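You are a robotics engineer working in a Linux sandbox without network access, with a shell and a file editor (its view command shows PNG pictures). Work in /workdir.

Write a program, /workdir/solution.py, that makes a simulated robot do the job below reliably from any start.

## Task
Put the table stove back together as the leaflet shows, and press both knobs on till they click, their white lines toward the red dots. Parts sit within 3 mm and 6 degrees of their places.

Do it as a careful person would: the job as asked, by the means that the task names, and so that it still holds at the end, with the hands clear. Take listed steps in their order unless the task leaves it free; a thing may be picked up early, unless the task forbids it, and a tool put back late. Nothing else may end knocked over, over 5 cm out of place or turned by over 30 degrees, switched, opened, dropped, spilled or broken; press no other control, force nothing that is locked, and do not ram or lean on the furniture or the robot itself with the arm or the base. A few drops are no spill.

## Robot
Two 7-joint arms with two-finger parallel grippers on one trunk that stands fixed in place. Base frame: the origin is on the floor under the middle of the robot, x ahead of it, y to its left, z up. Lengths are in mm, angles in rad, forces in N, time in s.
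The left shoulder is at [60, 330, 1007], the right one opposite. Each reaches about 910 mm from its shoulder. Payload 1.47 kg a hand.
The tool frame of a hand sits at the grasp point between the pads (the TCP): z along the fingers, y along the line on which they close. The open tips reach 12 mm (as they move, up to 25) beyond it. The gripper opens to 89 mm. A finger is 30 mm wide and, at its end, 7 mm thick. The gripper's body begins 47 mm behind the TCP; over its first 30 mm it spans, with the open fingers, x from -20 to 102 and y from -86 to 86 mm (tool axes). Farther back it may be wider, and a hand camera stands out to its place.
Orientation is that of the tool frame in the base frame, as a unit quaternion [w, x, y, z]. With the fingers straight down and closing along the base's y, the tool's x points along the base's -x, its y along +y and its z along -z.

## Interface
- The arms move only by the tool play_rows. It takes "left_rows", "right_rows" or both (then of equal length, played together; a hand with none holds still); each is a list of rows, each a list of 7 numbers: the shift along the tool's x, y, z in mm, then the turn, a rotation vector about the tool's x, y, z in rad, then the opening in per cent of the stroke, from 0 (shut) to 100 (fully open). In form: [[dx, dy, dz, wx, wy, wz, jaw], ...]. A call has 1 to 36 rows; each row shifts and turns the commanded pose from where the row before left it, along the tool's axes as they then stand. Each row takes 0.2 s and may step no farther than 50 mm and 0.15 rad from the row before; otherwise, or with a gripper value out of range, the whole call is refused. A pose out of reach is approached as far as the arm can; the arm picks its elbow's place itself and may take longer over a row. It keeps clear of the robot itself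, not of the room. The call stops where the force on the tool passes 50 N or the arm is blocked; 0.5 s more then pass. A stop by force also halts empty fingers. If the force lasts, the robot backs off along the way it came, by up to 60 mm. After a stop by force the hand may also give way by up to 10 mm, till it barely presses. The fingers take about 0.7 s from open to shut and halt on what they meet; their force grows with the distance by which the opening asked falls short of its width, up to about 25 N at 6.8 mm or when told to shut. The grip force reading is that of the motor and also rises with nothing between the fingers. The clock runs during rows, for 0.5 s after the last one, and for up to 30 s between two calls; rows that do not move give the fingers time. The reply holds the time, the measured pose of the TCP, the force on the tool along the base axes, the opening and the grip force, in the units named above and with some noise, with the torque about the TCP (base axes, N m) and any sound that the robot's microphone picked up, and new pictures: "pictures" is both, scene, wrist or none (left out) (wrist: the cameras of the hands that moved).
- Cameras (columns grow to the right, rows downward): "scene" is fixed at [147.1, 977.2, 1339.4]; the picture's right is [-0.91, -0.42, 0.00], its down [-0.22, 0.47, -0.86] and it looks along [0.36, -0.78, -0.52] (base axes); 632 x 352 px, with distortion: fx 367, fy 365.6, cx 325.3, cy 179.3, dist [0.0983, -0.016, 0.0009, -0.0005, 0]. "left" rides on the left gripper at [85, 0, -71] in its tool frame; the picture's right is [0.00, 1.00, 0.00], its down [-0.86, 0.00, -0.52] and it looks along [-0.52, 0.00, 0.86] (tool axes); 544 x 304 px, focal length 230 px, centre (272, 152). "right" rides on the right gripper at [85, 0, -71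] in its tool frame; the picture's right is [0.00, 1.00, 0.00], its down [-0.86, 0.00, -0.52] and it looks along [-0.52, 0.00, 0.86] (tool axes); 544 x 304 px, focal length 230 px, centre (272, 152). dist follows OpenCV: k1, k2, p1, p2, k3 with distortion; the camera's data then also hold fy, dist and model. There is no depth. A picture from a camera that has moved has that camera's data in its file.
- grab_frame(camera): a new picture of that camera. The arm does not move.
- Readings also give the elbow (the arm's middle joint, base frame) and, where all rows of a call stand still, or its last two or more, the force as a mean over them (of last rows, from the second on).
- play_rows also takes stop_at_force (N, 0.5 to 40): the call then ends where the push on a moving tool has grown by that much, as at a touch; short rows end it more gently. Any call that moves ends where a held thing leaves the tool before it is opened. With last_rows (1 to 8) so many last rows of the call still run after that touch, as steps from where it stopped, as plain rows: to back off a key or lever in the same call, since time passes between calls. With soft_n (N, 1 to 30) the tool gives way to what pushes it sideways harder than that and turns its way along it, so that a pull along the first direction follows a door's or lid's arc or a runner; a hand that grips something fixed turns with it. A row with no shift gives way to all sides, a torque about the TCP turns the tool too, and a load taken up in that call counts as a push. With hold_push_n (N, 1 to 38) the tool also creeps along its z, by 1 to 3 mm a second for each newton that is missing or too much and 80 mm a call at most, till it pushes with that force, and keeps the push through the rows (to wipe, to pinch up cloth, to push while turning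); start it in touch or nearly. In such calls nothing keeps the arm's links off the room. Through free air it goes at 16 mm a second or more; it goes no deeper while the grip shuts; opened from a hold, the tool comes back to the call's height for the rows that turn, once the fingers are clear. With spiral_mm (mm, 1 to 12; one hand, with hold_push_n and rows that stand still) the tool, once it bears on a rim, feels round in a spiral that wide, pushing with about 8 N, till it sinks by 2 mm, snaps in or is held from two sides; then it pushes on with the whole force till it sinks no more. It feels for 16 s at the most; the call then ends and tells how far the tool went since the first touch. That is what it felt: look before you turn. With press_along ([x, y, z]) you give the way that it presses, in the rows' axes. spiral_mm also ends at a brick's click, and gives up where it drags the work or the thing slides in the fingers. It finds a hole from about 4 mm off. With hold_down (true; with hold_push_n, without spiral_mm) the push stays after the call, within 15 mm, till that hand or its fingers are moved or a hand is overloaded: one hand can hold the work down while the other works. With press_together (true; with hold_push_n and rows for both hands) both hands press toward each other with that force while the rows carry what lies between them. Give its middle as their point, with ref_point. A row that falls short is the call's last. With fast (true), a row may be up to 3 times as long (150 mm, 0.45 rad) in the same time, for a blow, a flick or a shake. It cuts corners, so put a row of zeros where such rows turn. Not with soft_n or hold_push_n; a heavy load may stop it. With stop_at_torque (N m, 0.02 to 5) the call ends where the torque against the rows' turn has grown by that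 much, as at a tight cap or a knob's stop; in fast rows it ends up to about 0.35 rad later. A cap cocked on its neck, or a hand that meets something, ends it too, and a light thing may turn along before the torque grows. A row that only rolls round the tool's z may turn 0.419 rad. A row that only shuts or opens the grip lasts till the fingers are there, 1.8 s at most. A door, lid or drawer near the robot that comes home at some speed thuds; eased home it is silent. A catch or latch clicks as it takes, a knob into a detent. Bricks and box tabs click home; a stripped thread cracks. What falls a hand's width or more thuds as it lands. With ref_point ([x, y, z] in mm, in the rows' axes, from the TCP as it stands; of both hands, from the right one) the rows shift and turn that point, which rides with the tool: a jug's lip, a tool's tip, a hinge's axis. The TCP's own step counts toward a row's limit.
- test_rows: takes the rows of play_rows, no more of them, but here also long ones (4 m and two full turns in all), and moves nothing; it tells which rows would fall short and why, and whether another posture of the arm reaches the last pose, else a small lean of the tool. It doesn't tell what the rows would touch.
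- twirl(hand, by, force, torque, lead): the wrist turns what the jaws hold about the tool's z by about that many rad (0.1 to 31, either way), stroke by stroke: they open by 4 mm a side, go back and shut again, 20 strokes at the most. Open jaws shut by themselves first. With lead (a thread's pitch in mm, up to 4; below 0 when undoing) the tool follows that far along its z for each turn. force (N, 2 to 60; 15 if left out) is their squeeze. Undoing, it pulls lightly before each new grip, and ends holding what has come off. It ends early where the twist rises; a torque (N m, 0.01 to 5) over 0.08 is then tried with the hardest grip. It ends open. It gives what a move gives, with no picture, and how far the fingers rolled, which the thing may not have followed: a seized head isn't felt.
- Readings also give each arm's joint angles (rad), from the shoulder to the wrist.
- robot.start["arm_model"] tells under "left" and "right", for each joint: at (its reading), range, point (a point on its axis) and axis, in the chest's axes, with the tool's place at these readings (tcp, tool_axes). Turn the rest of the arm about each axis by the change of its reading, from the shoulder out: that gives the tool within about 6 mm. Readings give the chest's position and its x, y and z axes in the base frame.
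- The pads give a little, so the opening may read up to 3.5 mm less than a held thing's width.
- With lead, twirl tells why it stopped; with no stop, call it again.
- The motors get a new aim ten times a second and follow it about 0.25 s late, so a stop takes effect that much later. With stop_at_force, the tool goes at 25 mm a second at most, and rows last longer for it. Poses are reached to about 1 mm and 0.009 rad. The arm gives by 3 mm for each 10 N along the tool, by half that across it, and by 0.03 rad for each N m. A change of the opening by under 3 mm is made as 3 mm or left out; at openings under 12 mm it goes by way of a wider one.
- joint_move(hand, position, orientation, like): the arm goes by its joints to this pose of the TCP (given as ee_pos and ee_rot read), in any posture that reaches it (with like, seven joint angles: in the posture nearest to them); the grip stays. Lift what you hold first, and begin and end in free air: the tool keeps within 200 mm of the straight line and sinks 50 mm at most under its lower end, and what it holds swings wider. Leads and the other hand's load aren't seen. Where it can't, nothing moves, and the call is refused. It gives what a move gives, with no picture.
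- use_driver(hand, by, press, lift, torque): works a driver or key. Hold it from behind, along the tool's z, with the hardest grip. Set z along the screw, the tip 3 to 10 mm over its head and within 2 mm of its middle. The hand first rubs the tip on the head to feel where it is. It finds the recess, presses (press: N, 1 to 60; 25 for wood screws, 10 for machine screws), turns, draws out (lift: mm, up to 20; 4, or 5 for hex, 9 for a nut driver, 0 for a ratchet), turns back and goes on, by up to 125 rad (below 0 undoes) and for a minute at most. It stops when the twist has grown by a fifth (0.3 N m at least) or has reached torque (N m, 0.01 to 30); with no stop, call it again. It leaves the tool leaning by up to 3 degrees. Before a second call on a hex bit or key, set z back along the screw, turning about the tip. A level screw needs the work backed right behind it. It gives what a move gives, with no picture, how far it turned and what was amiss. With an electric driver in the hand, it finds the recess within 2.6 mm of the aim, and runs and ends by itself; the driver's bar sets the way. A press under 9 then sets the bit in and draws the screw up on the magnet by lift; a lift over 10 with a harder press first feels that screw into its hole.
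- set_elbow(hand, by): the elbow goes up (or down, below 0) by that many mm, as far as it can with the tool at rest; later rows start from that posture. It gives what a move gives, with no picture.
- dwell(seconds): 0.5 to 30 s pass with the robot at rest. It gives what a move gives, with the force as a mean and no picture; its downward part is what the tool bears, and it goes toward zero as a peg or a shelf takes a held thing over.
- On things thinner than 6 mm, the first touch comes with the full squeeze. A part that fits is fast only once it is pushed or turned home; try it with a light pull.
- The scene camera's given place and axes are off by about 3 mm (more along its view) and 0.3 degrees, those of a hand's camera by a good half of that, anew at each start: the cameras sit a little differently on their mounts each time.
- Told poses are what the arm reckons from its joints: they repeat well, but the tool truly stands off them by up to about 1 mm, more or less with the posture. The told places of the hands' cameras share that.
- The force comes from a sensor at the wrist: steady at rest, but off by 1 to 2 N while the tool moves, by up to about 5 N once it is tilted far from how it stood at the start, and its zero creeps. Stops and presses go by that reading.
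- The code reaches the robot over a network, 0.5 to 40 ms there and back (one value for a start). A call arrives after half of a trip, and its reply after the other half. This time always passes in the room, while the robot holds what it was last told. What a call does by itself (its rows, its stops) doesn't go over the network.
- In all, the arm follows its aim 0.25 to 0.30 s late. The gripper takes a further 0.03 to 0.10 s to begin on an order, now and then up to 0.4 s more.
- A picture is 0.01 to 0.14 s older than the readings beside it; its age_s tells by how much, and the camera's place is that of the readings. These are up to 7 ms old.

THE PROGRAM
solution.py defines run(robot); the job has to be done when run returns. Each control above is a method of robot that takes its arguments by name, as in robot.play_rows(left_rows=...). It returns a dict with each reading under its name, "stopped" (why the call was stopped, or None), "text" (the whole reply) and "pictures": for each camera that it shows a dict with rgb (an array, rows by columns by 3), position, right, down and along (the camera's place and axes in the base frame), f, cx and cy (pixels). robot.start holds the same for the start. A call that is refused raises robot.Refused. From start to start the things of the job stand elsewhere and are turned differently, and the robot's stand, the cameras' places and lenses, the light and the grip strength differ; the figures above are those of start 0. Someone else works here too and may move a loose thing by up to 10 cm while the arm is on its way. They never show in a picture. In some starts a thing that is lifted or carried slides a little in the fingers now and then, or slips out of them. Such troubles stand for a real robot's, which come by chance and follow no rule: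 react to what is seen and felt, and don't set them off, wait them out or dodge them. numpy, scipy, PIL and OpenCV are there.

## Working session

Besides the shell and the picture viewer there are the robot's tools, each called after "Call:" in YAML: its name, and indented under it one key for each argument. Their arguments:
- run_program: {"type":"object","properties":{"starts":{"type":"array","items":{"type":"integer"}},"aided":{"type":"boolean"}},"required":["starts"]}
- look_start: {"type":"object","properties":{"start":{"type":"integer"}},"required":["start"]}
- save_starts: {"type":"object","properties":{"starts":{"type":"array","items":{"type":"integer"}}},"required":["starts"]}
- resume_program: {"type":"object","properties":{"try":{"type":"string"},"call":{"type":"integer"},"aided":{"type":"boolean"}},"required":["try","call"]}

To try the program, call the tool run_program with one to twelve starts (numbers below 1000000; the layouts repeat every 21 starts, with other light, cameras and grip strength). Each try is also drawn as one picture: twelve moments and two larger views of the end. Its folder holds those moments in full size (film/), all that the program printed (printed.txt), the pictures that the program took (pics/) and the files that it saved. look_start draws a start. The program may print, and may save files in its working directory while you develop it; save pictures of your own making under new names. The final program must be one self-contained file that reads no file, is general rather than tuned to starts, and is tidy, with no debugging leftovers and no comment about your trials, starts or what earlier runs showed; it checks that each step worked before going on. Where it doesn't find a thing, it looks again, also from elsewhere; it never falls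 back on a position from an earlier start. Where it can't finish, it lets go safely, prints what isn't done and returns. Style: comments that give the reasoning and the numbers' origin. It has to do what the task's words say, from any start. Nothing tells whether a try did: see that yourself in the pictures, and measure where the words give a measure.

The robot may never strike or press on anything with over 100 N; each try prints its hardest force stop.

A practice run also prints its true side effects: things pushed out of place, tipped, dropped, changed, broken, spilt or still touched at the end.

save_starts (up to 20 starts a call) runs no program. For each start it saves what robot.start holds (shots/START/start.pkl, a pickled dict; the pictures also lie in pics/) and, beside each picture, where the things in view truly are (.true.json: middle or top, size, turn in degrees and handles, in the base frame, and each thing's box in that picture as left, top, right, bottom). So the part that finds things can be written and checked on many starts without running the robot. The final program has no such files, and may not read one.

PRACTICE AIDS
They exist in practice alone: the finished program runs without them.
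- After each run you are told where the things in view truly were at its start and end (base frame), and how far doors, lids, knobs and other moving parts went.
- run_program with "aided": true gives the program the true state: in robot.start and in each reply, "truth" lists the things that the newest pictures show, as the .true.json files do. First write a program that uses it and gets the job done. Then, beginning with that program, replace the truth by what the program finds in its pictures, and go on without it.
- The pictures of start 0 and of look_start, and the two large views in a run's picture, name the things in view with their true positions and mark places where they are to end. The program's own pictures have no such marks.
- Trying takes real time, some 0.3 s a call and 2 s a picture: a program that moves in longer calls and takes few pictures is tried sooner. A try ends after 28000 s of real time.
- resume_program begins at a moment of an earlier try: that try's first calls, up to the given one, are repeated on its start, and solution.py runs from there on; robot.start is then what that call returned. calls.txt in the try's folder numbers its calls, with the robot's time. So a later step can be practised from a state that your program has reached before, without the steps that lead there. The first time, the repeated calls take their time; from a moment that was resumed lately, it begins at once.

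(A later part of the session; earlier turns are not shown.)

Call:
run_program:
  starts: [124,125,126,127,128,129,130,131,132,133,134,135]
  aided: false

```text
start 124: the program ran to its end; ended at 503 s after 230 calls; force stops 0; side effects: none; picture: runs/040_start124/film.png
truly, at the start (base frame, mm): drip dish middle [541.0, 289.0, 746.0], turned -2.0 degrees; large burner cup middle [488.0, 34.0, 752.0], turned -82.0 degrees; large burner ring middle [512.0, -69.0, 748.0], turned -94.0 degrees; large burner cap middle [495.0, -266.0, 748.0], turned -100.0 degrees; pan support middle [782.0, 267.0, 769.0], turned -157.0 degrees; drip dish middle [541.0, -562.0, 746.0], turned 47.0 degrees; small burner cup middle [514.0, -146.0, 752.0], turned -92.0 degrees; small burner ring middle [601.0, -396.0, 748.0], turned -73.0 degrees; small burner cap middle [469.0, 152.0, 748.0], turned 96.0 degrees; pan support middle [803.0, -465.0, 769.0], turned 92.0 degrees; stove knob middle [579.0, 174.0, 752.0], turned 113.0 degrees; stove knob middle [489.0, -352.0, 752.0], turned 56.0 degrees
truly, at the end (base frame, mm): drip dish middle [713.0, 28.0, 818.0], turned -35.0 degrees; large burner cup middle [712.0, 28.0, 826.0], turned -82.0 degrees; large burner ring middle [712.0, 28.0, 840.0], turned -94.0 degrees; large burner cap middle [713.0, 28.0, 849.0], turned -70.0 degrees; pan support middle [713.0, 27.0, 841.0], turned -180.0 degrees; drip dish middle [712.0, -227.0, 818.0], turned 92.0 degrees; small burner cup middle [712.0, -228.0, 826.0], turned -108.0 degrees; small burner ring middle [712.0, -228.0, 840.0], turned 1.0 degrees; small burner cap middle [713.0, -228.0, 849.0], turned 66.0 degrees; pan support middle [712.0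, -227.0, 841.0], turned -180.0 degrees; stove knob middle [610.0, -64.0, 826.0], turned -93.0 degrees; stove knob middle [610.0, -136.0, 826.0], turned -90.0 degrees
The pan support on the right: it slipped out of the fingers.
The stove is together, and both knobs have clicked.

start 125: the program ran to its end; ended at 555 s after 248 calls; force stops 0; side effects: none; picture: runs/040_start125/film.png
truly, at the start (base frame, mm): drip dish middle [541.0, 360.0, 746.0], turned 152.0 degrees; large burner cup middle [446.0, 196.0, 752.0], turned -92.0 degrees; large burner ring middle [468.0, 106.0, 748.0], turned -87.0 degrees; large burner cap middle [455.0, -86.0, 748.0], turned -96.0 degrees; pan support middle [803.0, 401.0, 769.0], turned -20.0 degrees; drip dish middle [568.0, -384.0, 746.0], turned -88.0 degrees; small burner cup middle [475.0, 6.0, 752.0], turned 90.0 degrees; small burner ring middle [437.0, -190.0, 748.0], turned 7.0 degrees; small burner cap middle [415.0, -7.0, 748.0], turned -116.0 degrees; pan support middle [790.0, -353.0, 769.0], turned 164.0 degrees; stove knob middle [414.0, 281.0, 752.0], turned -122.0 degrees; stove knob middle [432.0, -296.0, 752.0], turned -75.0 degrees; table stove middle [651.0, 0.0, 783.0], turned -90.0 degrees
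truly, at the end (base frame, mm): drip dish middle [662.0, 127.0, 818.0], turned 137.0 degrees; large burner cup middle [662.0, 128.0, 826.0], turned -91.0 degrees; large burner ring middle [662.0, 128.0, 840.0], turned 63.0 degrees; large burner cap middle [662.0, 127.0, 849.0], turned -81.0 degrees; pan support middle [663.0, 127.0, 841.0], turned -90.0 degrees; drip dish middle [662.0, -128.0, 818.0], turned -73.0 degrees; small burner cup middle [662.0, -128.0, 826.0], turned -61.0 degrees; small burner ring middle [663.0, -127.0, 840.0], turned 6.0 degrees; small burner cap middle [663.0, -127.0, 849.0], turned -83.0 degrees; pan support middle [662.0, -128.0, 841.0], turned 180.0 degrees; stove knob middle [560.0, 36.0, 826.0], turned -91.0 degrees; stove knob middle [560.0, -36.0, 826.0], turned -90.0 degrees
The small burner cap on the right: it slipped out of the fingers.
The stove is together, and both knobs have clicked.

start 126: the program ran to its end; ended at 467 s after 214 calls; force stops 0; side effects: none; picture: runs/040_start126/film.png
truly, at the start (base frame, mm): drip dish middle [547.0, 513.0, 746.0], turned -134.0 degrees; large burner cup middle [463.0, 150.0, 752.0], turned -73.0 degrees; large burner ring middle [458.0, 48.0, 748.0], turned -122.0 degrees; large burner cap middle [457.0, -119.0, 748.0], turned -112.0 degrees; pan support middle [759.0, 481.0, 769.0], turned -78.0 degrees; drip dish middle [535.0, -450.0, 746.0], turned -34.0 degrees; small burner cup middle [444.0, -41.0, 752.0], turned -112.0 degrees; small burner ring middle [449.0, -187.0, 748.0], turned -86.0 degrees; small burner cap middle [429.0, 238.0, 748.0], turned -72.0 degrees; pan support middle [745.0, -411.0, 769.0], turned 17.0 degrees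; stove knob middle [619.0, 344.0, 752.0], turned 117.0 degrees; stove knob middle [465.0, -285.0, 752.0], turned -77.0 degrees; table stove middle [651.0, 0.0, 783.0], turned -90.0 degrees
truly, at the end (base frame, mm): drip dish middle [663.0, 128.0, 818.0], turned -164.0 degrees; large burner cup middle [663.0, 128.0, 826.0], turned -59.0 degrees; large burner ring middle [663.0, 128.0, 840.0], turned -106.0 degrees; large burner cap middle [663.0, 128.0, 849.0], turned -97.0 degrees; pan support middle [663.0, 129.0, 841.0], turned -180.0 degrees; drip dish middle [662.0, -127.0, 818.0], turned -4.0 degrees; small burner cup middle [662.0, -127.0, 826.0], turned -127.0 degrees; small burner ring middle [662.0, -127.0, 840.0], turned -117.0 degrees; small burner cap middle [661.0, -128.0, 849.0], turned -72.0 degrees; pan support middle [662.0, -127.0, 841.0], turned 90.0 degrees; stove knob middle [560.0, 36.0, 826.0], turned -91.0 degrees; stove knob middle [560.0, -36.0, 826.0], turned -90.0 degrees
The stove is together, and both knobs have clicked.

start 127: the program ran to its end; ended at 771 s after 304 calls; force stops 0; side effects: none; picture: runs/040_start127/film.png
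truly, at the start (base frame, mm): drip dish middle [532.0, 384.0, 746.0], turned 39.0 degrees; large burner cup middle [500.0, 146.0, 752.0], turned -82.0 degrees; large burner ring middle [493.0, 45.0, 748.0], turned -89.0 degrees; large burner cap middle [513.0, -155.0, 748.0], turned 156.0 degrees; pan support middle [740.0, 417.0, 769.0], turned 158.0 degrees; drip dish middle [524.0, -468.0, 746.0], turned -96.0 degrees; small burner cup middle [521.0, -83.0, 752.0], turned -90.0 degrees; small burner ring middle [514.0, -244.0, 748.0], turned -98.0 degrees; small burner cap middle [500.0, -21.0, 748.0], turned -68.0 degrees; pan support middle [781.0, -483.0, 769.0], turned -138.0 degrees; stove knob middle [609.0, 226.0, 752.0], turned 111.0 degrees; stove knob middle [477.0, -321.0, 752.0], turned 79.0 degrees; table stove middle [701.0, -50.0, 783.0], turned -90.0 degrees
truly, at the end (base frame, mm): drip dish middle [711.0, 77.0, 818.0], turned 24.0 degrees; large burner cup middle [712.0, 77.0, 826.0], turned -67.0 degrees; large burner ring middle [712.0, 77.0, 840.0], turned -61.0 degrees; large burner cap middle [712.0, 77.0, 849.0], turned 123.0 degrees; pan support middle [710.0, 78.0, 841.0], turned 90.0 degrees; drip dish middle [713.0, -178.0, 818.0], turned -66.0 degrees; small burner cup middle [712.0, -178.0, 826.0], turned -139.0 degrees; small burner ring middle [712.0, -178.0, 840.0], turned -114.0 degrees; pan support middle [713.0, -178.0, 841.0], turned -90.0 degrees; stove knob middle [610.0, -14.0, 826.0], turned -90.0 degrees; stove knob middle [610.0, -86.0, 826.0], turned -90.0 degrees
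The small burner cup on the right: it slipped out of the fingers.
The large burner ring on the left: it slipped out of the fingers.
The stove is together, and both knobs have clicked.

start 128: the program ran to its end; ended at 548 s after 240 calls; force stops 0; side effects: none; picture: runs/040_start128/film.png
truly, at the start (base frame, mm): drip dish middle [477.0, 312.0, 746.0], turned -98.0 degrees; large burner cup middle [471.0, 87.0, 752.0], turned -88.0 degrees; large burner ring middle [447.0, -1.0, 748.0], turned -176.0 degrees; large burner cap middle [447.0, -283.0, 748.0], turned -152.0 degrees; pan support middle [684.0, 351.0, 769.0], turned 51.0 degrees; drip dish middle [540.0, -529.0, 746.0], turned 171.0 degrees; small burner cup middle [472.0, -202.0, 752.0], turned -12.0 degrees; small burner ring middle [434.0, -77.0, 748.0], turned -98.0 degrees; small burner cap middle [705.0, 187.0, 748.0], turned -171.0 degrees; pan support middle [773.0, -486.0, 769.0], turned -143.0 degrees; stove knob middle [573.0, 204.0, 752.0], turned -82.0 degrees; stove knob middle [501.0, -390.0, 752.0], turned -73.0 degrees; table stove middle [651.0, -100.0, 783.0], turned -90.0 degrees
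truly, at the end (base frame, mm): drip dish middle [663.0, 28.0, 818.0], turned -129.0 degrees; large burner cup middle [663.0, 28.0, 826.0], turned 45.0 degrees; large burner ring middle [663.0, 28.0, 840.0], turned -161.0 degrees; large burner cap middle [662.0, 29.0, 849.0], turned -121.0 degrees; pan support middle [662.0, 28.0, 841.0], turned 0.0 degrees; drip dish middle [662.0, -227.0, 818.0], turned -158.0 degrees; small burner cup middle [661.0, -228.0, 826.0], turned -162.0 degrees; small burner ring middle [662.0, -228.0, 840.0], turned -113.0 degrees; small burner cap middle [662.0, -228.0, 849.0], turned -171.0 degrees; pan support middle [661.0, -228.0, 841.0], turned -90.0 degrees; stove knob middle [560.0, -64.0, 826.0], turned -90.0 degrees; stove knob middle [560.0, -136.0, 826.0], turned -90.0 degrees
The stove is together, and both knobs have clicked.

start 129: the program ran to its end; ended at 465 s after 218 calls; force stops 0; side effects: none; picture: runs/040_start129/film.png
truly, at the start (base frame, mm): drip dish middle [546.0, 436.0, 746.0], turned -138.0 degrees; large burner cup middle [595.0, 244.0, 752.0], turned 90.0 degrees; large burner ring middle [498.0, 61.0, 748.0], turned -94.0 degrees; large burner cap middle [524.0, -153.0, 748.0], turned -79.0 degrees; pan support middle [770.0, 329.0, 769.0], turned -126.0 degrees; drip dish middle [552.0, -416.0, 746.0], turned -81.0 degrees; small burner cup middle [527.0, -75.0, 752.0], turned -82.0 degrees; small burner ring middle [480.0, -236.0, 748.0], turned -99.0 degrees; small burner cap middle [464.0, -167.0, 748.0], turned 177.0 degrees; pan support middle [839.0, -406.0, 769.0], turned -11.0 degrees; stove knob middle [497.0, 246.0, 752.0], turned -49.0 degrees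; stove knob middle [526.0, -298.0, 752.0], turned -179.0 degrees; table stove middle [701.0, -50.0, 783.0], turned -90.0 degrees
truly, at the end (base frame, mm): drip dish middle [711.0, 78.0, 818.0], turned -152.0 degrees; large burner cup middle [712.0, 78.0, 826.0], turned 120.0 degrees; large burner ring middle [712.0, 78.0, 840.0], turned -79.0 degrees; large burner cap middle [712.0, 79.0, 849.0], turned -79.0 degrees; pan support middle [711.0, 78.0, 841.0], turned 180.0 degrees; drip dish middle [713.0, -178.0, 818.0], turned -52.0 degrees; small burner cup middle [712.0, -178.0, 826.0], turned 129.0 degrees; small burner ring middle [712.0, -177.0, 840.0], turned -99.0 degrees; small burner cap middle [712.0, -177.0, 849.0], turned 178.0 degrees; pan support middle [713.0, -177.0, 841.0], turned 0.0 degrees; stove knob middle [610.0, -14.0, 826.0], turned -90.0 degrees; stove knob middle [610.0, -86.0, 826.0], turned -91.0 degrees
The stove is together, and both knobs have clicked.

start 130: the program ran to its end; ended at 427 s after 207 calls; force stops 0; side effects: none; picture: runs/040_start130/film.png
truly, at the start (base frame, mm): drip dish middle [591.0, 287.0, 746.0], turned 42.0 degrees; large burner cup middle [485.0, 104.0, 752.0], turned 115.0 degrees; large burner ring middle [514.0, -50.0, 748.0], turned -88.0 degrees; large burner cap middle [507.0, -300.0, 748.0], turned 13.0 degrees; pan support middle [805.0, 255.0, 769.0], turned -149.0 degrees; drip dish middle [585.0, -544.0, 746.0], turned -83.0 degrees; small burner cup middle [510.0, -186.0, 752.0], turned -82.0 degrees; small burner ring middle [493.0, -385.0, 748.0], turned 115.0 degrees; small burner cap middle [531.0, -128.0, 748.0], turned -93.0 degrees; pan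 support middle [809.0, -533.0, 769.0], turned -56.0 degrees; stove knob middle [568.0, 128.0, 752.0], turned -85.0 degrees; stove knob middle [664.0, -428.0, 752.0], turned 79.0 degrees
truly, at the end (base frame, mm): drip dish middle [712.0, -22.0, 818.0], turned 13.0 degrees; large burner cup middle [712.0, -22.0, 826.0], turned 100.0 degrees; large burner ring middle [712.0, -23.0, 840.0], turned -88.0 degrees; large burner cap middle [712.0, -22.0, 849.0], turned 44.0 degrees; pan support middle [712.0, -21.0, 841.0], turned -180.0 degrees; drip dish middle [712.0, -278.0, 818.0], turned -69.0 degrees; small burner cup middle [712.0, -277.0, 826.0], turned -112.0 degrees; small burner ring middle [712.0, -277.0, 840.0], turned 109.0 degrees; small burner cap middle [713.0, -278.0, 849.0], turned 87.0 degrees; pan support middle [713.0, -278.0, 841.0], turned 0.0 degrees; stove knob middle [610.0, -114.0, 826.0], turned -90.0 degrees; stove knob middle [610.0, -186.0, 826.0], turned -89.0 degrees
The stove is together, and both knobs have clicked.

start 131: the program ran to its end; ended at 459 s after 212 calls; force stops 0; side effects: none; picture: runs/040_start131/film.png
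truly, at the start (base frame, mm): drip dish middle [496.0, 361.0, 746.0], turned -90.0 degrees; large burner cup middle [463.0, 141.0, 752.0], turned -100.0 degrees; large burner ring middle [464.0, 50.0, 748.0], turned -100.0 degrees; large burner cap middle [472.0, -213.0, 748.0], turned 22.0 degrees; pan support middle [751.0, 327.0, 769.0], turned 16.0 degrees; drip dish middle [509.0, -535.0, 746.0], turned -8.0 degrees; small burner cup middle [459.0, -104.0, 752.0], turned -82.0 degrees; small burner ring middle [529.0, -332.0, 748.0], turned -71.0 degrees; small burner cap middle [423.0, -40.0, 748.0], turned 80.0 degrees; pan support middle [704.0, -460.0, 769.0], turned 69.0 degrees; stove knob middle [446.0, 252.0, 752.0], turned 106.0 degrees; stove knob middle [452.0, -287.0, 752.0], turned -180.0 degrees; table stove middle [651.0, -50.0, 783.0], turned -90.0 degrees
truly, at the end (base frame, mm): drip dish middle [662.0, 77.0, 818.0], turned -119.0 degrees; large burner cup middle [663.0, 78.0, 826.0], turned -100.0 degrees; large burner ring middle [662.0, 78.0, 840.0], turned -100.0 degrees; large burner cap middle [662.0, 77.0, 849.0], turned 157.0 degrees; pan support middle [662.0, 77.0, 841.0], turned 0.0 degrees; drip dish middle [663.0, -178.0, 818.0], turned 37.0 degrees; small burner cup middle [663.0, -178.0, 826.0], turned -96.0 degrees; small burner ring middle [663.0, -178.0, 840.0], turned 19.0 degrees; small burner cap middle [662.0, -178.0, 849.0], turned 50.0 degrees; pan support middle [663.0, -177.0, 841.0], turned 90.0 degrees; stove knob middle [560.0, -14.0, 826.0], turned -90.0 degrees; stove knob middle [560.0, -86.0, 826.0], turned -90.0 degrees
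The stove is together, and both knobs have clicked.

start 132: the program ran to its end; ended at 455 s after 212 calls; force stops 0; side effects: none; picture: runs/040_start132/film.png
truly, at the start (base frame, mm): drip dish middle [464.0, 349.0, 746.0], turned -9.0 degrees; large burner cup middle [458.0, 118.0, 752.0], turned -86.0 degrees; large burner ring middle [437.0, -19.0, 748.0], turned -179.0 degrees; large burner cap middle [439.0, -242.0, 748.0], turned -160.0 degrees; pan support middle [680.0, 250.0, 769.0], turned -78.0 degrees; drip dish middle [461.0, -520.0, 746.0], turned 44.0 degrees; small burner cup middle [457.0, -153.0, 752.0], turned -88.0 degrees; small burner ring middle [432.0, -321.0, 748.0], turned -104.0 degrees; small burner cap middle [440.0, -92.0, 748.0], turned 161.0 degrees; pan support middle [895.0, -395.0, 769.0], turned 9.0 degrees; stove knob middle [515.0, 186.0, 752.0], turned 166.0 degrees; stove knob middle [646.0, -372.0, 752.0], turned -176.0 degrees; table stove middle [651.0, -100.0, 783.0], turned -90.0 degrees
truly, at the end (base frame, mm): drip dish middle [662.0, 27.0, 818.0], turned -40.0 degrees; large burner cup middle [662.0, 28.0, 826.0], turned -83.0 degrees; large burner ring middle [662.0, 27.0, 840.0], turned -164.0 degrees; large burner cap middle [662.0, 28.0, 849.0], turned -130.0 degrees; pan support middle [663.0, 27.0, 841.0], turned -90.0 degrees; drip dish middle [663.0, -228.0, 818.0], turned 89.0 degrees; small burner cup middle [663.0, -228.0, 826.0], turned -43.0 degrees; small burner ring middle [663.0, -227.0, 840.0], turned -89.0 degrees; small burner cap middle [663.0, -227.0, 849.0], turned 146.0 degrees; pan support middle [663.0, -228.0, 841.0], turned 90.0 degrees;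 stove knob middle [560.0, -64.0, 826.0], turned -90.0 degrees; stove knob middle [560.0, -136.0, 826.0], turned -90.0 degrees
The stove is together, and both knobs have clicked.

start 133: the program ran to its end; ended at 448 s after 210 calls; force stops 0; side effects: none; picture: runs/040_start133/film.png
truly, at the start (base frame, mm): drip dish middle [508.0, 383.0, 746.0], turned -16.0 degrees; large burner cup middle [512.0, 169.0, 752.0], turned 1.0 degrees; large burner ring middle [506.0, 92.0, 748.0], turned -87.0 degrees; large burner cap middle [517.0, -116.0, 748.0], turned -87.0 degrees; pan support middle [734.0, 396.0, 769.0], turned 158.0 degrees; drip dish middle [616.0, -369.0, 746.0], turned -170.0 degrees; small burner cup middle [488.0, -50.0, 752.0], turned 108.0 degrees; small burner ring middle [521.0, -207.0, 748.0], turned -88.0 degrees; small burner cap middle [482.0, 12.0, 748.0], turned -97.0 degrees; pan support middle [820.0, -369.0, 769.0], turned -119.0 degrees; stove knob middle [485.0, 246.0, 752.0], turned 133.0 degrees; stove knob middle [492.0, -294.0, 752.0], turned 2.0 degrees
truly, at the end (base frame, mm): drip dish middle [712.0, 128.0, 818.0], turned -31.0 degrees; large burner cup middle [712.0, 128.0, 826.0], turned 16.0 degrees; large burner ring middle [712.0, 129.0, 840.0], turned -71.0 degrees; large burner cap middle [712.0, 128.0, 849.0], turned -73.0 degrees; pan support middle [711.0, 128.0, 841.0], turned 90.0 degrees; drip dish middle [713.0, -128.0, 818.0], turned -155.0 degrees; small burner cup middle [712.0, -128.0, 826.0], turned 61.0 degrees; small burner ring middle [713.0, -128.0, 840.0], turned -89.0 degrees; small burner cap middle [713.0, -129.0, 849.0], turned -127.0 degrees; pan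 support middle [714.0, -128.0, 841.0], turned -90.0 degrees; stove knob middle [610.0, 36.0, 826.0], turned -90.0 degrees; stove knob middle [610.0, -36.0, 826.0], turned -90.0 degrees
The stove is together, and both knobs have clicked.

start 134: the program ran to its end; ended at 570 s after 257 calls; force stops 0; side effects: none; picture: runs/040_start134/film.png
truly, at the start (base frame, mm): drip dish middle [567.0, 354.0, 746.0], turned -2.0 degrees; large burner cup middle [443.0, 132.0, 752.0], turned -82.0 degrees; large burner ring middle [464.0, 48.0, 748.0], turned -168.0 degrees; large burner cap middle [470.0, -161.0, 748.0], turned 33.0 degrees; pan support middle [829.0, 348.0, 769.0], turned -90.0 degrees; drip dish middle [489.0, -489.0, 746.0], turned -12.0 degrees; small burner cup middle [451.0, -94.0, 752.0], turned -92.0 degrees; small burner ring middle [478.0, -247.0, 748.0], turned -92.0 degrees; small burner cap middle [432.0, -28.0, 748.0], turned -22.0 degrees; pan support middle [686.0, -491.0, 769.0], turned 74.0 degrees; stove knob middle [459.0, 284.0, 752.0], turned -58.0 degrees; stove knob middle [433.0, -356.0, 752.0], turned 108.0 degrees; table stove middle [651.0, -50.0, 783.0], turned -90.0 degrees
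truly, at the end (base frame, mm): drip dish middle [663.0, 77.0, 818.0], turned -33.0 degrees; large burner cup middle [662.0, 77.0, 826.0], turned -82.0 degrees; large burner ring middle [663.0, 77.0, 840.0], turned -167.0 degrees; large burner cap middle [663.0, 78.0, 849.0], turned 177.0 degrees; pan support middle [663.0, 77.0, 841.0], turned -180.0 degrees; drip dish middle [662.0, -178.0, 818.0], turned 20.0 degrees; small burner cup middle [662.0, -178.0, 826.0], turned -47.0 degrees; small burner ring middle [663.0, -178.0, 840.0], turned 119.0 degrees; small burner cap middle [663.0, -178.0, 849.0], turned -52.0 degrees; pan support middle [662.0, -177.0, 841.0], turned 91.0 degrees; stove knob middle [560.0, -14.0, 826.0], turned -90.0 degrees; stove knob middle [560.0, -86.0, 826.0], turned -90.0 degrees
The large burner cap on the left: it slipped out of the fingers.
The knob on the right: it slipped out of the fingers.
The stove is together, and both knobs have clicked.

start 135: the program ran to its end; ended at 463 s after 214 calls; force stops 0; side effects: none; picture: runs/040_start135/film.png
truly, at the start (base frame, mm): drip dish middle [460.0, 424.0, 746.0], turned -82.0 degrees; large burner cup middle [594.0, 399.0, 752.0], turned 143.0 degrees; large burner ring middle [441.0, 84.0, 748.0], turned -78.0 degrees; large burner cap middle [444.0, -217.0, 748.0], turned -107.0 degrees; pan support middle [808.0, 295.0, 769.0], turned -91.0 degrees; drip dish middle [507.0, -531.0, 746.0], turned -10.0 degrees; small burner cup middle [416.0, -94.0, 752.0], turned -94.0 degrees; small burner ring middle [561.0, -354.0, 748.0], turned 89.0 degrees; small burner cap middle [435.0, 9.0, 748.0], turned -90.0 degrees; pan support middle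 [748.0, -469.0, 769.0], turned -40.0 degrees; stove knob middle [499.0, 285.0, 752.0], turned -136.0 degrees; stove knob middle [466.0, -307.0, 752.0], turned -77.0 degrees; table stove middle [651.0, -50.0, 783.0], turned -90.0 degrees
truly, at the end (base frame, mm): drip dish middle [663.0, 78.0, 818.0], turned -128.0 degrees; large burner cup middle [662.0, 77.0, 826.0], turned 113.0 degrees; large burner ring middle [662.0, 77.0, 840.0], turned -78.0 degrees; large burner cap middle [663.0, 77.0, 849.0], turned -77.0 degrees; pan support middle [663.0, 78.0, 841.0], turned -90.0 degrees; drip dish middle [663.0, -178.0, 818.0], turned 35.0 degrees; small burner cup middle [662.0, -177.0, 826.0], turned -110.0 degrees; small burner ring middle [663.0, -177.0, 840.0], turned 149.0 degrees; small burner cap middle [663.0, -178.0, 849.0], turned -120.0 degrees; pan support middle [663.0, -179.0, 841.0], turned 0.0 degrees; stove knob middle [560.0, -14.0, 826.0], turned -90.0 degrees; stove knob middle [560.0, -86.0, 826.0], turned -89.0 degrees
The stove is together, and both knobs have clicked.
```

Call:
run_program:
  starts: [136,137,138,139,140,141,142,143,144,145,146,147]
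  aided: false

```text
start 136: the program ran to its end; ended at 440 s after 208 calls; force stops 0; side effects: none; picture: runs/041_start136/film.png
truly, at the start (base frame, mm): drip dish middle [540.0, 313.0, 746.0], turned -51.0 degrees; large burner cup middle [465.0, 91.0, 752.0], turned -92.0 degrees; large burner ring middle [467.0, -47.0, 748.0], turned -87.0 degrees; large burner cap middle [456.0, -291.0, 748.0], turned -87.0 degrees; pan support middle [771.0, 286.0, 769.0], turned 68.0 degrees; drip dish middle [510.0, -642.0, 746.0], turned -69.0 degrees; small burner cup middle [440.0, -199.0, 752.0], turned 24.0 degrees; small burner ring middle [445.0, -370.0, 748.0], turned -99.0 degrees; small burner cap middle [444.0, -119.0, 748.0], turned 114.0 degrees; pan support middle [720.0, -586.0, 769.0], turned -7.0 degrees; stove knob middle [681.0, 126.0, 752.0], turned 168.0 degrees; stove knob middle [544.0, -444.0, 752.0], turned -82.0 degrees; table stove middle [651.0, -150.0, 783.0], turned -90.0 degrees
truly, at the end (base frame, mm): drip dish middle [662.0, -22.0, 818.0], turned -81.0 degrees; large burner cup middle [662.0, -22.0, 826.0], turned -76.0 degrees; large burner ring middle [662.0, -22.0, 840.0], turned 139.0 degrees; large burner cap middle [662.0, -22.0, 849.0], turned -88.0 degrees; pan support middle [661.0, -22.0, 841.0], turned 0.0 degrees; drip dish middle [662.0, -278.0, 818.0], turned -39.0 degrees; small burner cup middle [662.0, -278.0, 826.0], turned 9.0 degrees; small burner ring middle [662.0, -278.0, 840.0], turned -101.0 degrees; small burner cap middle [663.0, -279.0, 849.0], turned 83.0 degrees; pan support middle [662.0, -278.0, 841.0], turned 90.0 degrees; stove knob middle [560.0, -114.0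, 826.0], turned -90.0 degrees; stove knob middle [560.0, -186.0, 826.0], turned -90.0 degrees
The stove is together, and both knobs have clicked.

start 137: the program ran to its end; ended at 432 s after 201 calls; force stops 0; side effects: none; picture: runs/041_start137/film.png
truly, at the start (base frame, mm): drip dish middle [565.0, 316.0, 746.0], turned 107.0 degrees; large burner cup middle [457.0, 135.0, 752.0], turned -90.0 degrees; large burner ring middle [453.0, 52.0, 748.0], turned -103.0 degrees; large burner cap middle [455.0, -393.0, 748.0], turned -141.0 degrees; pan support middle [839.0, 379.0, 769.0], turned 124.0 degrees; drip dish middle [476.0, -540.0, 746.0], turned -93.0 degrees; small burner cup middle [465.0, -98.0, 752.0], turned -41.0 degrees; small burner ring middle [422.0, -264.0, 748.0], turned 148.0 degrees; small burner cap middle [481.0, -34.0, 748.0], turned 1.0 degrees; pan support middle [651.0, -468.0, 769.0], turned 95.0 degrees; stove knob middle [421.0, 266.0, 752.0], turned -150.0 degrees; stove knob middle [577.0, -324.0, 752.0], turned 23.0 degrees; table stove middle [651.0, -50.0, 783.0], turned -90.0 degrees
truly, at the end (base frame, mm): drip dish middle [662.0, 78.0, 818.0], turned 77.0 degrees; large burner cup middle [663.0, 78.0, 826.0], turned -90.0 degrees; large burner ring middle [663.0, 77.0, 840.0], turned -103.0 degrees; large burner cap middle [662.0, 77.0, 849.0], turned -96.0 degrees; pan support middle [662.0, 78.0, 841.0], turned 90.0 degrees; drip dish middle [663.0, -178.0, 818.0], turned -48.0 degrees; small burner cup middle [662.0, -178.0, 826.0], turned -56.0 degrees; small burner ring middle [662.0, -178.0, 840.0], turned 149.0 degrees; small burner cap middle [662.0, -178.0, 849.0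], turned -164.0 degrees; pan support middle [663.0, -177.0, 841.0], turned -180.0 degrees; stove knob middle [560.0, -14.0, 826.0], turned -89.0 degrees; stove knob middle [560.0, -86.0, 826.0], turned -90.0 degrees
The stove is together, and both knobs have clicked.

start 138: the program ran to its end; ended at 520 s after 233 calls; force stops 0; side effects: none; picture: runs/041_start138/film.png
truly, at the start (base frame, mm): drip dish middle [588.0, 303.0, 746.0], turned -56.0 degrees; large burner cup middle [503.0, 62.0, 752.0], turned -86.0 degrees; large burner ring middle [510.0, -25.0, 748.0], turned 163.0 degrees; large burner cap middle [490.0, -232.0, 748.0], turned -90.0 degrees; pan support middle [811.0, 260.0, 769.0], turned -82.0 degrees; drip dish middle [513.0, -587.0, 746.0], turned 39.0 degrees; small burner cup middle [512.0, -141.0, 752.0], turned 108.0 degrees; small burner ring middle [495.0, -302.0, 748.0], turned -94.0 degrees; small burner cap middle [618.0, -430.0, 748.0], turned -126.0 degrees; pan support middle [733.0, -584.0, 769.0], turned 49.0 degrees; stove knob middle [486.0, 139.0, 752.0], turned -168.0 degrees; stove knob middle [520.0, -373.0, 752.0], turned -84.0 degrees
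truly, at the end (base frame, mm): drip dish middle [713.0, 28.0, 818.0], turned -86.0 degrees; large burner cup middle [712.0, 28.0, 826.0], turned -83.0 degrees; large burner ring middle [712.0, 27.0, 840.0], turned 163.0 degrees; large burner cap middle [712.0, 27.0, 849.0], turned -60.0 degrees; pan support middle [713.0, 29.0, 841.0], turned -90.0 degrees; drip dish middle [713.0, -228.0, 818.0], turned 84.0 degrees; small burner cup middle [713.0, -228.0, 826.0], turned 92.0 degrees; small burner ring middle [713.0, -228.0, 840.0], turned -124.0 degrees; small burner cap middle [713.0, -228.0, 849.0], turned -96.0 degrees; pan support middle [713.0, -229.0, 841.0], turned 90.0 degrees; stove knob middle [610.0, -64.0, 826.0], turned -90.0 degrees; stove knob middle [610.0, -136.0, 826.0], turned -90.0 degrees
The stove is together, and both knobs have clicked.

start 139: the program ran to its end; ended at 538 s after 253 calls; force stops 0; side effects: none; picture: runs/041_start139/film.png
truly, at the start (base frame, mm): drip dish middle [487.0, 465.0, 746.0], turned 51.0 degrees; large burner cup middle [443.0, 139.0, 752.0], turned 120.0 degrees; large burner ring middle [458.0, 45.0, 748.0], turned -97.0 degrees; large burner cap middle [458.0, -178.0, 748.0], turned -76.0 degrees; pan support middle [707.0, 363.0, 769.0], turned -58.0 degrees; drip dish middle [487.0, -485.0, 746.0], turned 165.0 degrees; small burner cup middle [462.0, -105.0, 752.0], turned 170.0 degrees; small burner ring middle [471.0, -336.0, 748.0], turned -105.0 degrees; small burner cap middle [473.0, -23.0, 748.0], turned 177.0 degrees; pan support middle [680.0, -439.0, 769.0], turned -166.0 degrees; stove knob middle [460.0, 263.0, 752.0], turned -129.0 degrees; stove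 knob middle [436.0, -267.0, 752.0], turned -77.0 degrees; table stove middle [651.0, -50.0, 783.0], turned -90.0 degrees
truly, at the end (base frame, mm): drip dish middle [662.0, 77.0, 818.0], turned 6.0 degrees; large burner cup middle [663.0, 78.0, 826.0], turned 119.0 degrees; large burner ring middle [663.0, 77.0, 840.0], turned -97.0 degrees; large burner cap middle [663.0, 76.0, 849.0], turned -75.0 degrees; pan support middle [662.0, 77.0, 841.0], turned -90.0 degrees; drip dish middle [663.0, -177.0, 818.0], turned -165.0 degrees; small burner cup middle [662.0, -178.0, 826.0], turned 142.0 degrees; small burner ring middle [663.0, -178.0, 840.0], turned -90.0 degrees; small burner cap middle [664.0, -178.0, 849.0], turned 27.0 degrees; pan support middle [662.0, -178.0, 841.0], turned -90.0 degrees; stove knob middle [560.0, -14.0, 826.0], turned -90.0 degrees; stove knob middle [560.0, -86.0, 826.0], turned -90.0 degrees
The small burner cup on the right: it slipped out of the fingers.
The stove is together, and both knobs have clicked.

start 140: the program ran to its end; ended at 477 s after 210 calls; force stops 0; side effects: none; picture: runs/041_start140/film.png
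truly, at the start (base frame, mm): drip dish middle [576.0, 460.0, 746.0], turned 152.0 degrees; large burner cup middle [468.0, 154.0, 752.0], turned -92.0 degrees; large burner ring middle [511.0, 65.0, 748.0], turned -74.0 degrees; large burner cap middle [523.0, -111.0, 748.0], turned -104.0 degrees; pan support middle [829.0, 381.0, 769.0], turned 51.0 degrees; drip dish middle [534.0, -407.0, 746.0], turned -82.0 degrees; small burner cup middle [488.0, -12.0, 752.0], turned -100.0 degrees; small burner ring middle [520.0, -186.0, 748.0], turned -81.0 degrees; small burner cap middle [532.0, 165.0, 748.0], turned 163.0 degrees; pan support middle [724.0, -441.0, 769.0], turned -9.0 degrees; stove knob middle [529.0, 238.0, 752.0], turned 155.0 degrees; stove knob middle [498.0, -294.0, 752.0], turned 73.0 degrees; table stove middle [701.0, 0.0, 783.0], turned -90.0 degrees
truly, at the end (base frame, mm): drip dish middle [712.0, 128.0, 818.0], turned 122.0 degrees; large burner cup middle [711.0, 128.0, 826.0], turned -76.0 degrees; large burner ring middle [711.0, 128.0, 840.0], turned -59.0 degrees; large burner cap middle [710.0, 129.0, 849.0], turned 61.0 degrees; pan support middle [713.0, 127.0, 841.0], turned 0.0 degrees; drip dish middle [712.0, -127.0, 818.0], turned -52.0 degrees; small burner cup middle [712.0, -128.0, 826.0], turned -115.0 degrees; small burner ring middle [712.0, -127.0, 840.0], turned -35.0 degrees; small burner cap middle [712.0, -128.0, 849.0], turned 118.0 degrees; pan support middle [712.0, -127.0, 841.0], turned 90.0 degrees; stove knob middle [610.0, 36.0, 826.0], turned -91.0 degrees; stove knob middle [610.0, -36.0, 826.0], turned -90.0 degrees
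The stove is together, and both knobs have clicked.

start 141: the program ran to its end; ended at 480 s after 219 calls; force stops 0; side effects: none; picture: runs/041_start141/film.png
truly, at the start (base frame, mm): drip dish middle [526.0, 496.0, 746.0], turned -145.0 degrees; large burner cup middle [472.0, 240.0, 752.0], turned -91.0 degrees; large burner ring middle [453.0, 156.0, 748.0], turned -83.0 degrees; large burner cap middle [451.0, -75.0, 748.0], turned -70.0 degrees; pan support middle [770.0, 481.0, 769.0], turned -94.0 degrees; drip dish middle [477.0, -351.0, 746.0], turned 92.0 degrees; small burner cup middle [427.0, 0.0, 752.0], turned -95.0 degrees; small burner ring middle [431.0, -153.0, 748.0], turned -90.0 degrees; small burner cap middle [445.0, 333.0, 748.0], turned 65.0 degrees; pan support middle [716.0, -378.0, 769.0], turned 14.0 degrees; stove knob middle [580.0, 346.0, 752.0], turned 50.0 degrees; stove knob middle [436.0, -221.0, 752.0], turned -59.0 degrees; table stove middle [652.0, 50.0, 783.0], turned -90.0 degrees
truly, at the end (base frame, mm): drip dish middle [662.0, 178.0, 818.0], turned -175.0 degrees; large burner cup middle [662.0, 178.0, 826.0], turned 62.0 degrees; large burner ring middle [662.0, 178.0, 840.0], turned -68.0 degrees; large burner cap middle [663.0, 178.0, 849.0], turned -41.0 degrees; pan support middle [663.0, 179.0, 841.0], turned -180.0 degrees; drip dish middle [663.0, -78.0, 818.0], turned 122.0 degrees; small burner cup middle [663.0, -78.0, 826.0], turned -107.0 degrees; small burner ring middle [663.0, -77.0, 840.0], turned -105.0 degrees; small burner cap middle [663.0, -78.0, 849.0], turned 35.0 degrees; pan support middle [663.0, -79.0, 841.0], turned 90.0 degrees; stove knob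 middle [560.0, 86.0, 826.0], turned -89.0 degrees; stove knob middle [560.0, 14.0, 826.0], turned -90.0 degrees
The stove is together, and both knobs have clicked.

start 142: the program ran to its end; ended at 456 s after 212 calls; force stops 0; side effects: none; picture: runs/041_start142/film.png
truly, at the start (base frame, mm): drip dish middle [557.0, 435.0, 746.0], turned -155.0 degrees; large burner cup middle [518.0, 247.0, 752.0], turned -99.0 degrees; large burner ring middle [491.0, 152.0, 748.0], turned -96.0 degrees; large burner cap middle [527.0, -82.0, 748.0], turned -79.0 degrees; pan support middle [833.0, 509.0, 769.0], turned -135.0 degrees; drip dish middle [548.0, -362.0, 746.0], turned -85.0 degrees; small burner cup middle [501.0, 17.0, 752.0], turned -98.0 degrees; small burner ring middle [485.0, -186.0, 748.0], turned -58.0 degrees; small burner cap middle [485.0, 84.0, 748.0], turned 8.0 degrees; pan support middle [744.0, -410.0, 769.0], turned -78.0 degrees; stove knob middle [691.0, 352.0, 752.0], turned -135.0 degrees; stove knob middle [584.0, -233.0, 752.0], turned -63.0 degrees; table stove middle [702.0, 50.0, 783.0], turned -90.0 degrees
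truly, at the end (base frame, mm): drip dish middle [712.0, 178.0, 818.0], turned 176.0 degrees; large burner cup middle [713.0, 178.0, 826.0], turned -84.0 degrees; large burner ring middle [713.0, 178.0, 840.0], turned -65.0 degrees; large burner cap middle [713.0, 179.0, 849.0], turned 86.0 degrees; pan support middle [713.0, 178.0, 841.0], turned -180.0 degrees; drip dish middle [712.0, -77.0, 818.0], turned -71.0 degrees; small burner cup middle [712.0, -78.0, 826.0], turned -127.0 degrees; small burner ring middle [712.0, -77.0, 840.0], turned -59.0 degrees; small burner cap middle [711.0, -77.0, 849.0], turned -21.0 degrees; pan support middle [712.0, -77.0, 841.0], turned 0.0 degrees; stove knob middle [610.0, 86.0, 826.0], turned -90.0 degrees; stove knob middle [610.0, 14.0, 826.0], turned -90.0 degrees
The stove is together, and both knobs have clicked.

start 143: the program ran to its end; ended at 441 s after 205 calls; force stops 0; side effects: none; picture: runs/041_start143/film.png
truly, at the start (base frame, mm): drip dish middle [530.0, 374.0, 746.0], turned -158.0 degrees; large burner cup middle [432.0, 177.0, 752.0], turned -85.0 degrees; large burner ring middle [467.0, 102.0, 748.0], turned 179.0 degrees; large burner cap middle [439.0, -347.0, 748.0], turned 0.0 degrees; pan support middle [781.0, 419.0, 769.0], turned -148.0 degrees; drip dish middle [572.0, -455.0, 746.0], turned -111.0 degrees; small burner cup middle [472.0, -39.0, 752.0], turned 3.0 degrees; small burner ring middle [437.0, -123.0, 748.0], turned -91.0 degrees; small burner cap middle [422.0, 32.0, 748.0], turned -4.0 degrees; pan support middle [829.0, -345.0, 769.0], turned 0.0 degrees; stove knob middle [426.0, 248.0, 752.0], turned 177.0 degrees; stove knob middle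 [531.0, -301.0, 752.0], turned -96.0 degrees; table stove middle [651.0, 0.0, 783.0], turned -90.0 degrees
truly, at the end (base frame, mm): drip dish middle [662.0, 128.0, 818.0], turned -172.0 degrees; large burner cup middle [663.0, 128.0, 826.0], turned -70.0 degrees; large burner ring middle [662.0, 128.0, 840.0], turned -30.0 degrees; large burner cap middle [663.0, 128.0, 849.0], turned 31.0 degrees; pan support middle [663.0, 129.0, 841.0], turned 180.0 degrees; drip dish middle [662.0, -127.0, 818.0], turned -81.0 degrees; small burner cup middle [662.0, -128.0, 826.0], turned -148.0 degrees; small burner ring middle [662.0, -128.0, 840.0], turned -106.0 degrees; small burner cap middle [662.0, -127.0, 849.0], turned -34.0 degrees; pan support middle [663.0, -127.0, 841.0], turned 90.0 degrees; stove knob middle [560.0, 36.0, 826.0], turned -90.0 degrees; stove knob middle [560.0, -36.0, 826.0], turned -90.0 degrees
The stove is together, and both knobs have clicked.

start 144: the program ran to its end; ended at 843 s after 322 calls; force stops 0; side effects: none; picture: runs/041_start144/film.png
truly, at the start (base frame, mm): drip dish middle [550.0, 385.0, 746.0], turned 36.0 degrees; large burner cup middle [502.0, 156.0, 752.0], turned 168.0 degrees; large burner ring middle [499.0, 67.0, 748.0], turned 178.0 degrees; large burner cap middle [527.0, -203.0, 748.0], turned 172.0 degrees; pan support middle [779.0, 379.0, 769.0], turned 7.0 degrees; drip dish middle [589.0, -541.0, 746.0], turned -89.0 degrees; small burner cup middle [516.0, -96.0, 752.0], turned 130.0 degrees; small burner ring middle [477.0, -293.0, 748.0], turned -176.0 degrees; small burner cap middle [499.0, -1.0, 748.0], turned 48.0 degrees; pan support middle [777.0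, -398.0, 769.0], turned -180.0 degrees; stove knob middle [594.0, 245.0, 752.0], turned -54.0 degrees; stove knob middle [551.0, -416.0, 752.0], turned 53.0 degrees; table stove middle [701.0, -50.0, 783.0], turned -90.0 degrees
truly, at the end (base frame, mm): drip dish middle [711.0, 77.0, 818.0], turned 21.0 degrees; large burner cup middle [712.0, 77.0, 826.0], turned 169.0 degrees; large burner ring middle [712.0, 78.0, 840.0], turned -152.0 degrees; large burner cap middle [712.0, 78.0, 849.0], turned 173.0 degrees; pan support middle [711.0, 78.0, 841.0], turned 0.0 degrees; drip dish middle [713.0, -178.0, 818.0], turned -60.0 degrees; small burner cup middle [712.0, -178.0, 826.0], turned 115.0 degrees; small burner ring middle [713.0, -178.0, 840.0], turned -160.0 degrees; small burner cap middle [712.0, -178.0, 849.0], turned 87.0 degrees; pan support middle [713.0, -178.0, 841.0], turned -90.0 degrees; stove knob middle [610.0, -14.0, 826.0], turned -89.0 degrees; stove knob middle [610.0, -86.0, 826.0], turned -89.0 degrees
The small burner cap on the right: it slipped out of the fingers.
The small burner cap on the right: it slipped out of the fingers.
The small burner cap on the right: it slipped out of the fingers.
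The stove is together, and both knobs have clicked.

start 145: the program ran to its end; ended at 525 s after 247 calls; force stops 0; side effects: none; picture: runs/041_start145/film.png
truly, at the start (base frame, mm): drip dish middle [541.0, 289.0, 746.0], turned -2.0 degrees; large burner cup middle [488.0, 34.0, 752.0], turned -82.0 degrees; large burner ring middle [512.0, -69.0, 748.0], turned -94.0 degrees; large burner cap middle [495.0, -266.0, 748.0], turned -100.0 degrees; pan support middle [782.0, 267.0, 769.0], turned -157.0 degrees; drip dish middle [541.0, -562.0, 746.0], turned 47.0 degrees; small burner cup middle [514.0, -146.0, 752.0], turned -92.0 degrees; small burner ring middle [601.0, -396.0, 748.0], turned -73.0 degrees; small burner cap middle [469.0, 152.0, 748.0], turned 96.0 degrees; pan support middle [803.0, -465.0, 769.0], turned 92.0 degrees; stove knob middle [579.0, 174.0, 752.0], turned 113.0 degrees; stove knob middle [489.0, -352.0, 752.0], turned 56.0 degrees; table stove middle [701.0, -100.0, 783.0], turned -90.0 degrees
truly, at the end (base frame, mm): drip dish middle [713.0, 28.0, 818.0], turned -31.0 degrees; large burner cup middle [712.0, 27.0, 826.0], turned -81.0 degrees; large burner ring middle [712.0, 28.0, 840.0], turned -94.0 degrees; large burner cap middle [712.0, 28.0, 849.0], turned -85.0 degrees; pan support middle [713.0, 28.0, 841.0], turned -180.0 degrees; drip dish middle [712.0, -227.0, 818.0], turned 88.0 degrees; pan support middle [712.0, -227.0, 841.0], turned 180.0 degrees; stove knob middle [610.0, -64.0, 826.0], turned -87.0 degrees; stove knob middle [610.0, -136.0, 826.0], turned -90.0 degrees
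The drip dish on the right: it slipped out of the fingers.
The pan support on the right: it slipped out of the fingers.
The stove is together, and both knobs have clicked.

start 146: the program ran to its end; ended at 476 s after 219 calls; force stops 0; side effects: none; picture: runs/041_start146/film.png
truly, at the start (base frame, mm): drip dish middle [541.0, 360.0, 746.0], turned 152.0 degrees; large burner cup middle [446.0, 196.0, 752.0], turned -92.0 degrees; large burner ring middle [468.0, 106.0, 748.0], turned -87.0 degrees; large burner cap middle [455.0, -86.0, 748.0], turned -96.0 degrees; pan support middle [803.0, 401.0, 769.0], turned -20.0 degrees; drip dish middle [568.0, -384.0, 746.0], turned -88.0 degrees; small burner cup middle [475.0, 6.0, 752.0], turned 90.0 degrees; small burner ring middle [437.0, -190.0, 748.0], turned 7.0 degrees; small burner cap middle [415.0, -7.0, 748.0], turned -116.0 degrees; pan support middle [790.0, -353.0, 769.0], turned 164.0 degrees; stove knob middle [414.0, 281.0, 752.0], turned -122.0 degrees; stove knob middle [432.0, -296.0, 752.0], turned -75.0 degrees; table stove middle [651.0, 0.0, 783.0], turned -90.0 degrees
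truly, at the end (base frame, mm): drip dish middle [663.0, 128.0, 818.0], turned 137.0 degrees; large burner cup middle [662.0, 127.0, 826.0], turned -90.0 degrees; large burner ring middle [661.0, 128.0, 840.0], turned 63.0 degrees; large burner cap middle [662.0, 128.0, 849.0], turned -81.0 degrees; pan support middle [663.0, 127.0, 841.0], turned -90.0 degrees; drip dish middle [662.0, -127.0, 818.0], turned -73.0 degrees; pan support middle [661.0, -128.0, 841.0], turned 180.0 degrees; stove knob middle [560.0, 36.0, 826.0], turned -90.0 degrees; stove knob middle [560.0, -36.0, 826.0], turned -90.0 degrees
The stove is together, and both knobs have clicked.

start 147: the program ran to its end; ended at 565 s after 254 calls; force stops 0; side effects: none; picture: runs/041_start147/film.png
truly, at the start (base frame, mm): drip dish middle [547.0, 513.0, 746.0], turned -134.0 degrees; large burner cup middle [463.0, 150.0, 752.0], turned -73.0 degrees; large burner ring middle [458.0, 48.0, 748.0], turned -122.0 degrees; large burner cap middle [457.0, -119.0, 748.0], turned -112.0 degrees; pan support middle [759.0, 481.0, 769.0], turned -78.0 degrees; drip dish middle [535.0, -450.0, 746.0], turned -34.0 degrees; small burner cup middle [444.0, -41.0, 752.0], turned -112.0 degrees; small burner ring middle [449.0, -187.0, 748.0], turned -86.0 degrees; small burner cap middle [429.0, 238.0, 748.0], turned -72.0 degrees; pan support middle [745.0, -411.0, 769.0], turned 17.0 degrees; stove knob middle [619.0, 344.0, 752.0], turned 117.0 degrees; stove knob middle [465.0, -285.0, 752.0], turned -77.0 degrees; table stove middle [651.0, 0.0, 783.0], turned -90.0 degrees
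truly, at the end (base frame, mm): drip dish middle [663.0, 128.0, 818.0], turned -163.0 degrees; large burner cup middle [662.0, 127.0, 826.0], turned -63.0 degrees; large burner ring middle [662.0, 127.0, 840.0], turned -107.0 degrees; large burner cap middle [663.0, 127.0, 849.0], turned -96.0 degrees; pan support middle [663.0, 128.0, 841.0], turned -180.0 degrees; drip dish middle [662.0, -127.0, 818.0], turned -3.0 degrees; small burner cup middle [661.0, -128.0, 826.0], turned -127.0 degrees; small burner ring middle [661.0, -127.0, 840.0], turned -116.0 degrees; small burner cap middle [662.0, -128.0, 849.0], turned -117.0 degrees; pan support middle [661.0, -127.0, 841.0], turned 90.0 degrees; stove knob middle [560.0, 36.0, 826.0], turned -90.0 degrees; stove knob middle [560.0, -36.0, 826.0], turned -90.0 degrees
The stove is together, and both knobs have clicked.
```

```bash
cd /workdir; cmp solution.py dev/main_040.py && cat > solution.py <<'E'
def run(robot):
    robot.play_rows(left_rows=[[0, 22, 0, 0, 0, 0, 100]] * 10, pictures='both')
E
```

```text
(no output)
```

Call:
resume_program:
  try: "040_start127"
  call: 304

```text
start 127: the program ran to its end; ended at 774 s after 1 calls; force stops 0; side effects: none; picture: runs/042_start127/film.png
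truly, at the start (base frame, mm): drip dish middle [532.0, 384.0, 746.0], turned 39.0 degrees; large burner cup middle [500.0, 146.0, 752.0], turned -82.0 degrees; large burner ring middle [493.0, 45.0, 748.0], turned -89.0 degrees; large burner cap middle [513.0, -155.0, 748.0], turned 156.0 degrees; pan support middle [740.0, 417.0, 769.0], turned 158.0 degrees; drip dish middle [524.0, -468.0, 746.0], turned -96.0 degrees; small burner cup middle [521.0, -83.0, 752.0], turned -90.0 degrees; small burner ring middle [514.0, -244.0, 748.0], turned -98.0 degrees; small burner cap middle [500.0, -21.0, 748.0], turned -68.0 degrees; pan support middle [781.0, -483.0, 769.0], turned -138.0 degrees; stove knob middle [609.0, 226.0, 752.0], turned 111.0 degrees; stove knob middle [477.0, -321.0, 752.0], turned 79.0 degrees; table stove middle [701.0, -50.0, 783.0], turned -90.0 degrees
truly, at the end (base frame, mm): drip dish middle [711.0, 77.0, 818.0], turned 24.0 degrees; large burner cup middle [712.0, 77.0, 826.0], turned -67.0 degrees; large burner ring middle [712.0, 77.0, 840.0], turned -61.0 degrees; large burner cap middle [712.0, 77.0, 849.0], turned 123.0 degrees; pan support middle [710.0, 78.0, 841.0], turned 90.0 degrees; drip dish middle [713.0, -178.0, 818.0], turned -66.0 degrees; small burner cup middle [712.0, -178.0, 826.0], turned -139.0 degrees; small burner ring middle [712.0, -178.0, 840.0], turned -114.0 degrees; small burner cap middle [713.0, -178.0, 849.0], turned -84.0 degrees; pan support middle [713.0, -178.0, 841.0], turned -90.0 degrees; stove knob middle [610.0, -14.0, 826.0], turned -90.0 degrees; stove knob middle [610.0, -86.0, 826.0], turned -90.0 degrees
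```

Call:
resume_program:
  try: "041_start145"
  call: 247

```text
start 145: the program ran to its end; ended at 527 s after 1 calls; force stops 0; side effects: none; picture: runs/043_start145/film.png
truly, at the start (base frame, mm): drip dish middle [541.0, 289.0, 746.0], turned -2.0 degrees; large burner cup middle [488.0, 34.0, 752.0], turned -82.0 degrees; large burner ring middle [512.0, -69.0, 748.0], turned -94.0 degrees; large burner cap middle [495.0, -266.0, 748.0], turned -100.0 degrees; pan support middle [782.0, 267.0, 769.0], turned -157.0 degrees; drip dish middle [541.0, -562.0, 746.0], turned 47.0 degrees; small burner cup middle [514.0, -146.0, 752.0], turned -92.0 degrees; small burner ring middle [601.0, -396.0, 748.0], turned -73.0 degrees; small burner cap middle [469.0, 152.0, 748.0], turned 96.0 degrees; pan support middle [803.0, -465.0, 769.0], turned 92.0 degrees; stove knob middle [579.0, 174.0, 752.0], turned 113.0 degrees; stove knob middle [489.0, -352.0, 752.0], turned 56.0 degrees; table stove middle [701.0, -100.0, 783.0], turned -90.0 degrees
truly, at the end (base frame, mm): drip dish middle [713.0, 28.0, 818.0], turned -31.0 degrees; large burner cup middle [712.0, 27.0, 826.0], turned -81.0 degrees; large burner ring middle [712.0, 28.0, 840.0], turned -94.0 degrees; large burner cap middle [712.0, 28.0, 849.0], turned -85.0 degrees; pan support middle [713.0, 28.0, 841.0], turned -180.0 degrees; drip dish middle [712.0, -227.0, 818.0], turned 88.0 degrees; small burner cup middle [712.0, -228.0, 826.0], turned -107.0 degrees; small burner ring middle [712.0, -228.0, 840.0], turned 1.0 degrees; small burner cap middle [712.0, -228.0, 849.0], turned 66.0 degrees; pan support middle [712.0, -227.0, 841.0], turned 180.0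 degrees; stove knob middle [610.0, -64.0, 826.0], turned -87.0 degrees; stove knob middle [610.0, -136.0, 826.0], turned -90.0 degrees
```

Call:
resume_program:
  try: "041_start146"
  call: 219

```text
start 146: the program ran to its end; ended at 479 s after 1 calls; force stops 0; side effects: none; picture: runs/044_start146/film.png
truly, at the start (base frame, mm): drip dish middle [541.0, 360.0, 746.0], turned 152.0 degrees; large burner cup middle [446.0, 196.0, 752.0], turned -92.0 degrees; large burner ring middle [468.0, 106.0, 748.0], turned -87.0 degrees; large burner cap middle [455.0, -86.0, 748.0], turned -96.0 degrees; pan support middle [803.0, 401.0, 769.0], turned -20.0 degrees; drip dish middle [568.0, -384.0, 746.0], turned -88.0 degrees; small burner cup middle [475.0, 6.0, 752.0], turned 90.0 degrees; small burner ring middle [437.0, -190.0, 748.0], turned 7.0 degrees; small burner cap middle [415.0, -7.0, 748.0], turned -116.0 degrees; pan support middle [790.0, -353.0, 769.0], turned 164.0 degrees; stove knob middle [414.0, 281.0, 752.0], turned -122.0 degrees; stove knob middle [432.0, -296.0, 752.0], turned -75.0 degrees; table stove middle [651.0, 0.0, 783.0], turned -90.0 degrees
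truly, at the end (base frame, mm): drip dish middle [663.0, 128.0, 818.0], turned 137.0 degrees; large burner cup middle [662.0, 127.0, 826.0], turned -90.0 degrees; large burner ring middle [661.0, 128.0, 840.0], turned 63.0 degrees; large burner cap middle [662.0, 128.0, 849.0], turned -81.0 degrees; pan support middle [663.0, 127.0, 841.0], turned -90.0 degrees; drip dish middle [662.0, -127.0, 818.0], turned -73.0 degrees; pan support middle [661.0, -128.0, 841.0], turned 180.0 degrees; stove knob middle [560.0, 36.0, 826.0], turned -90.0 degrees; stove knob middle [560.0, -36.0, 826.0], turned -90.0 degrees
```

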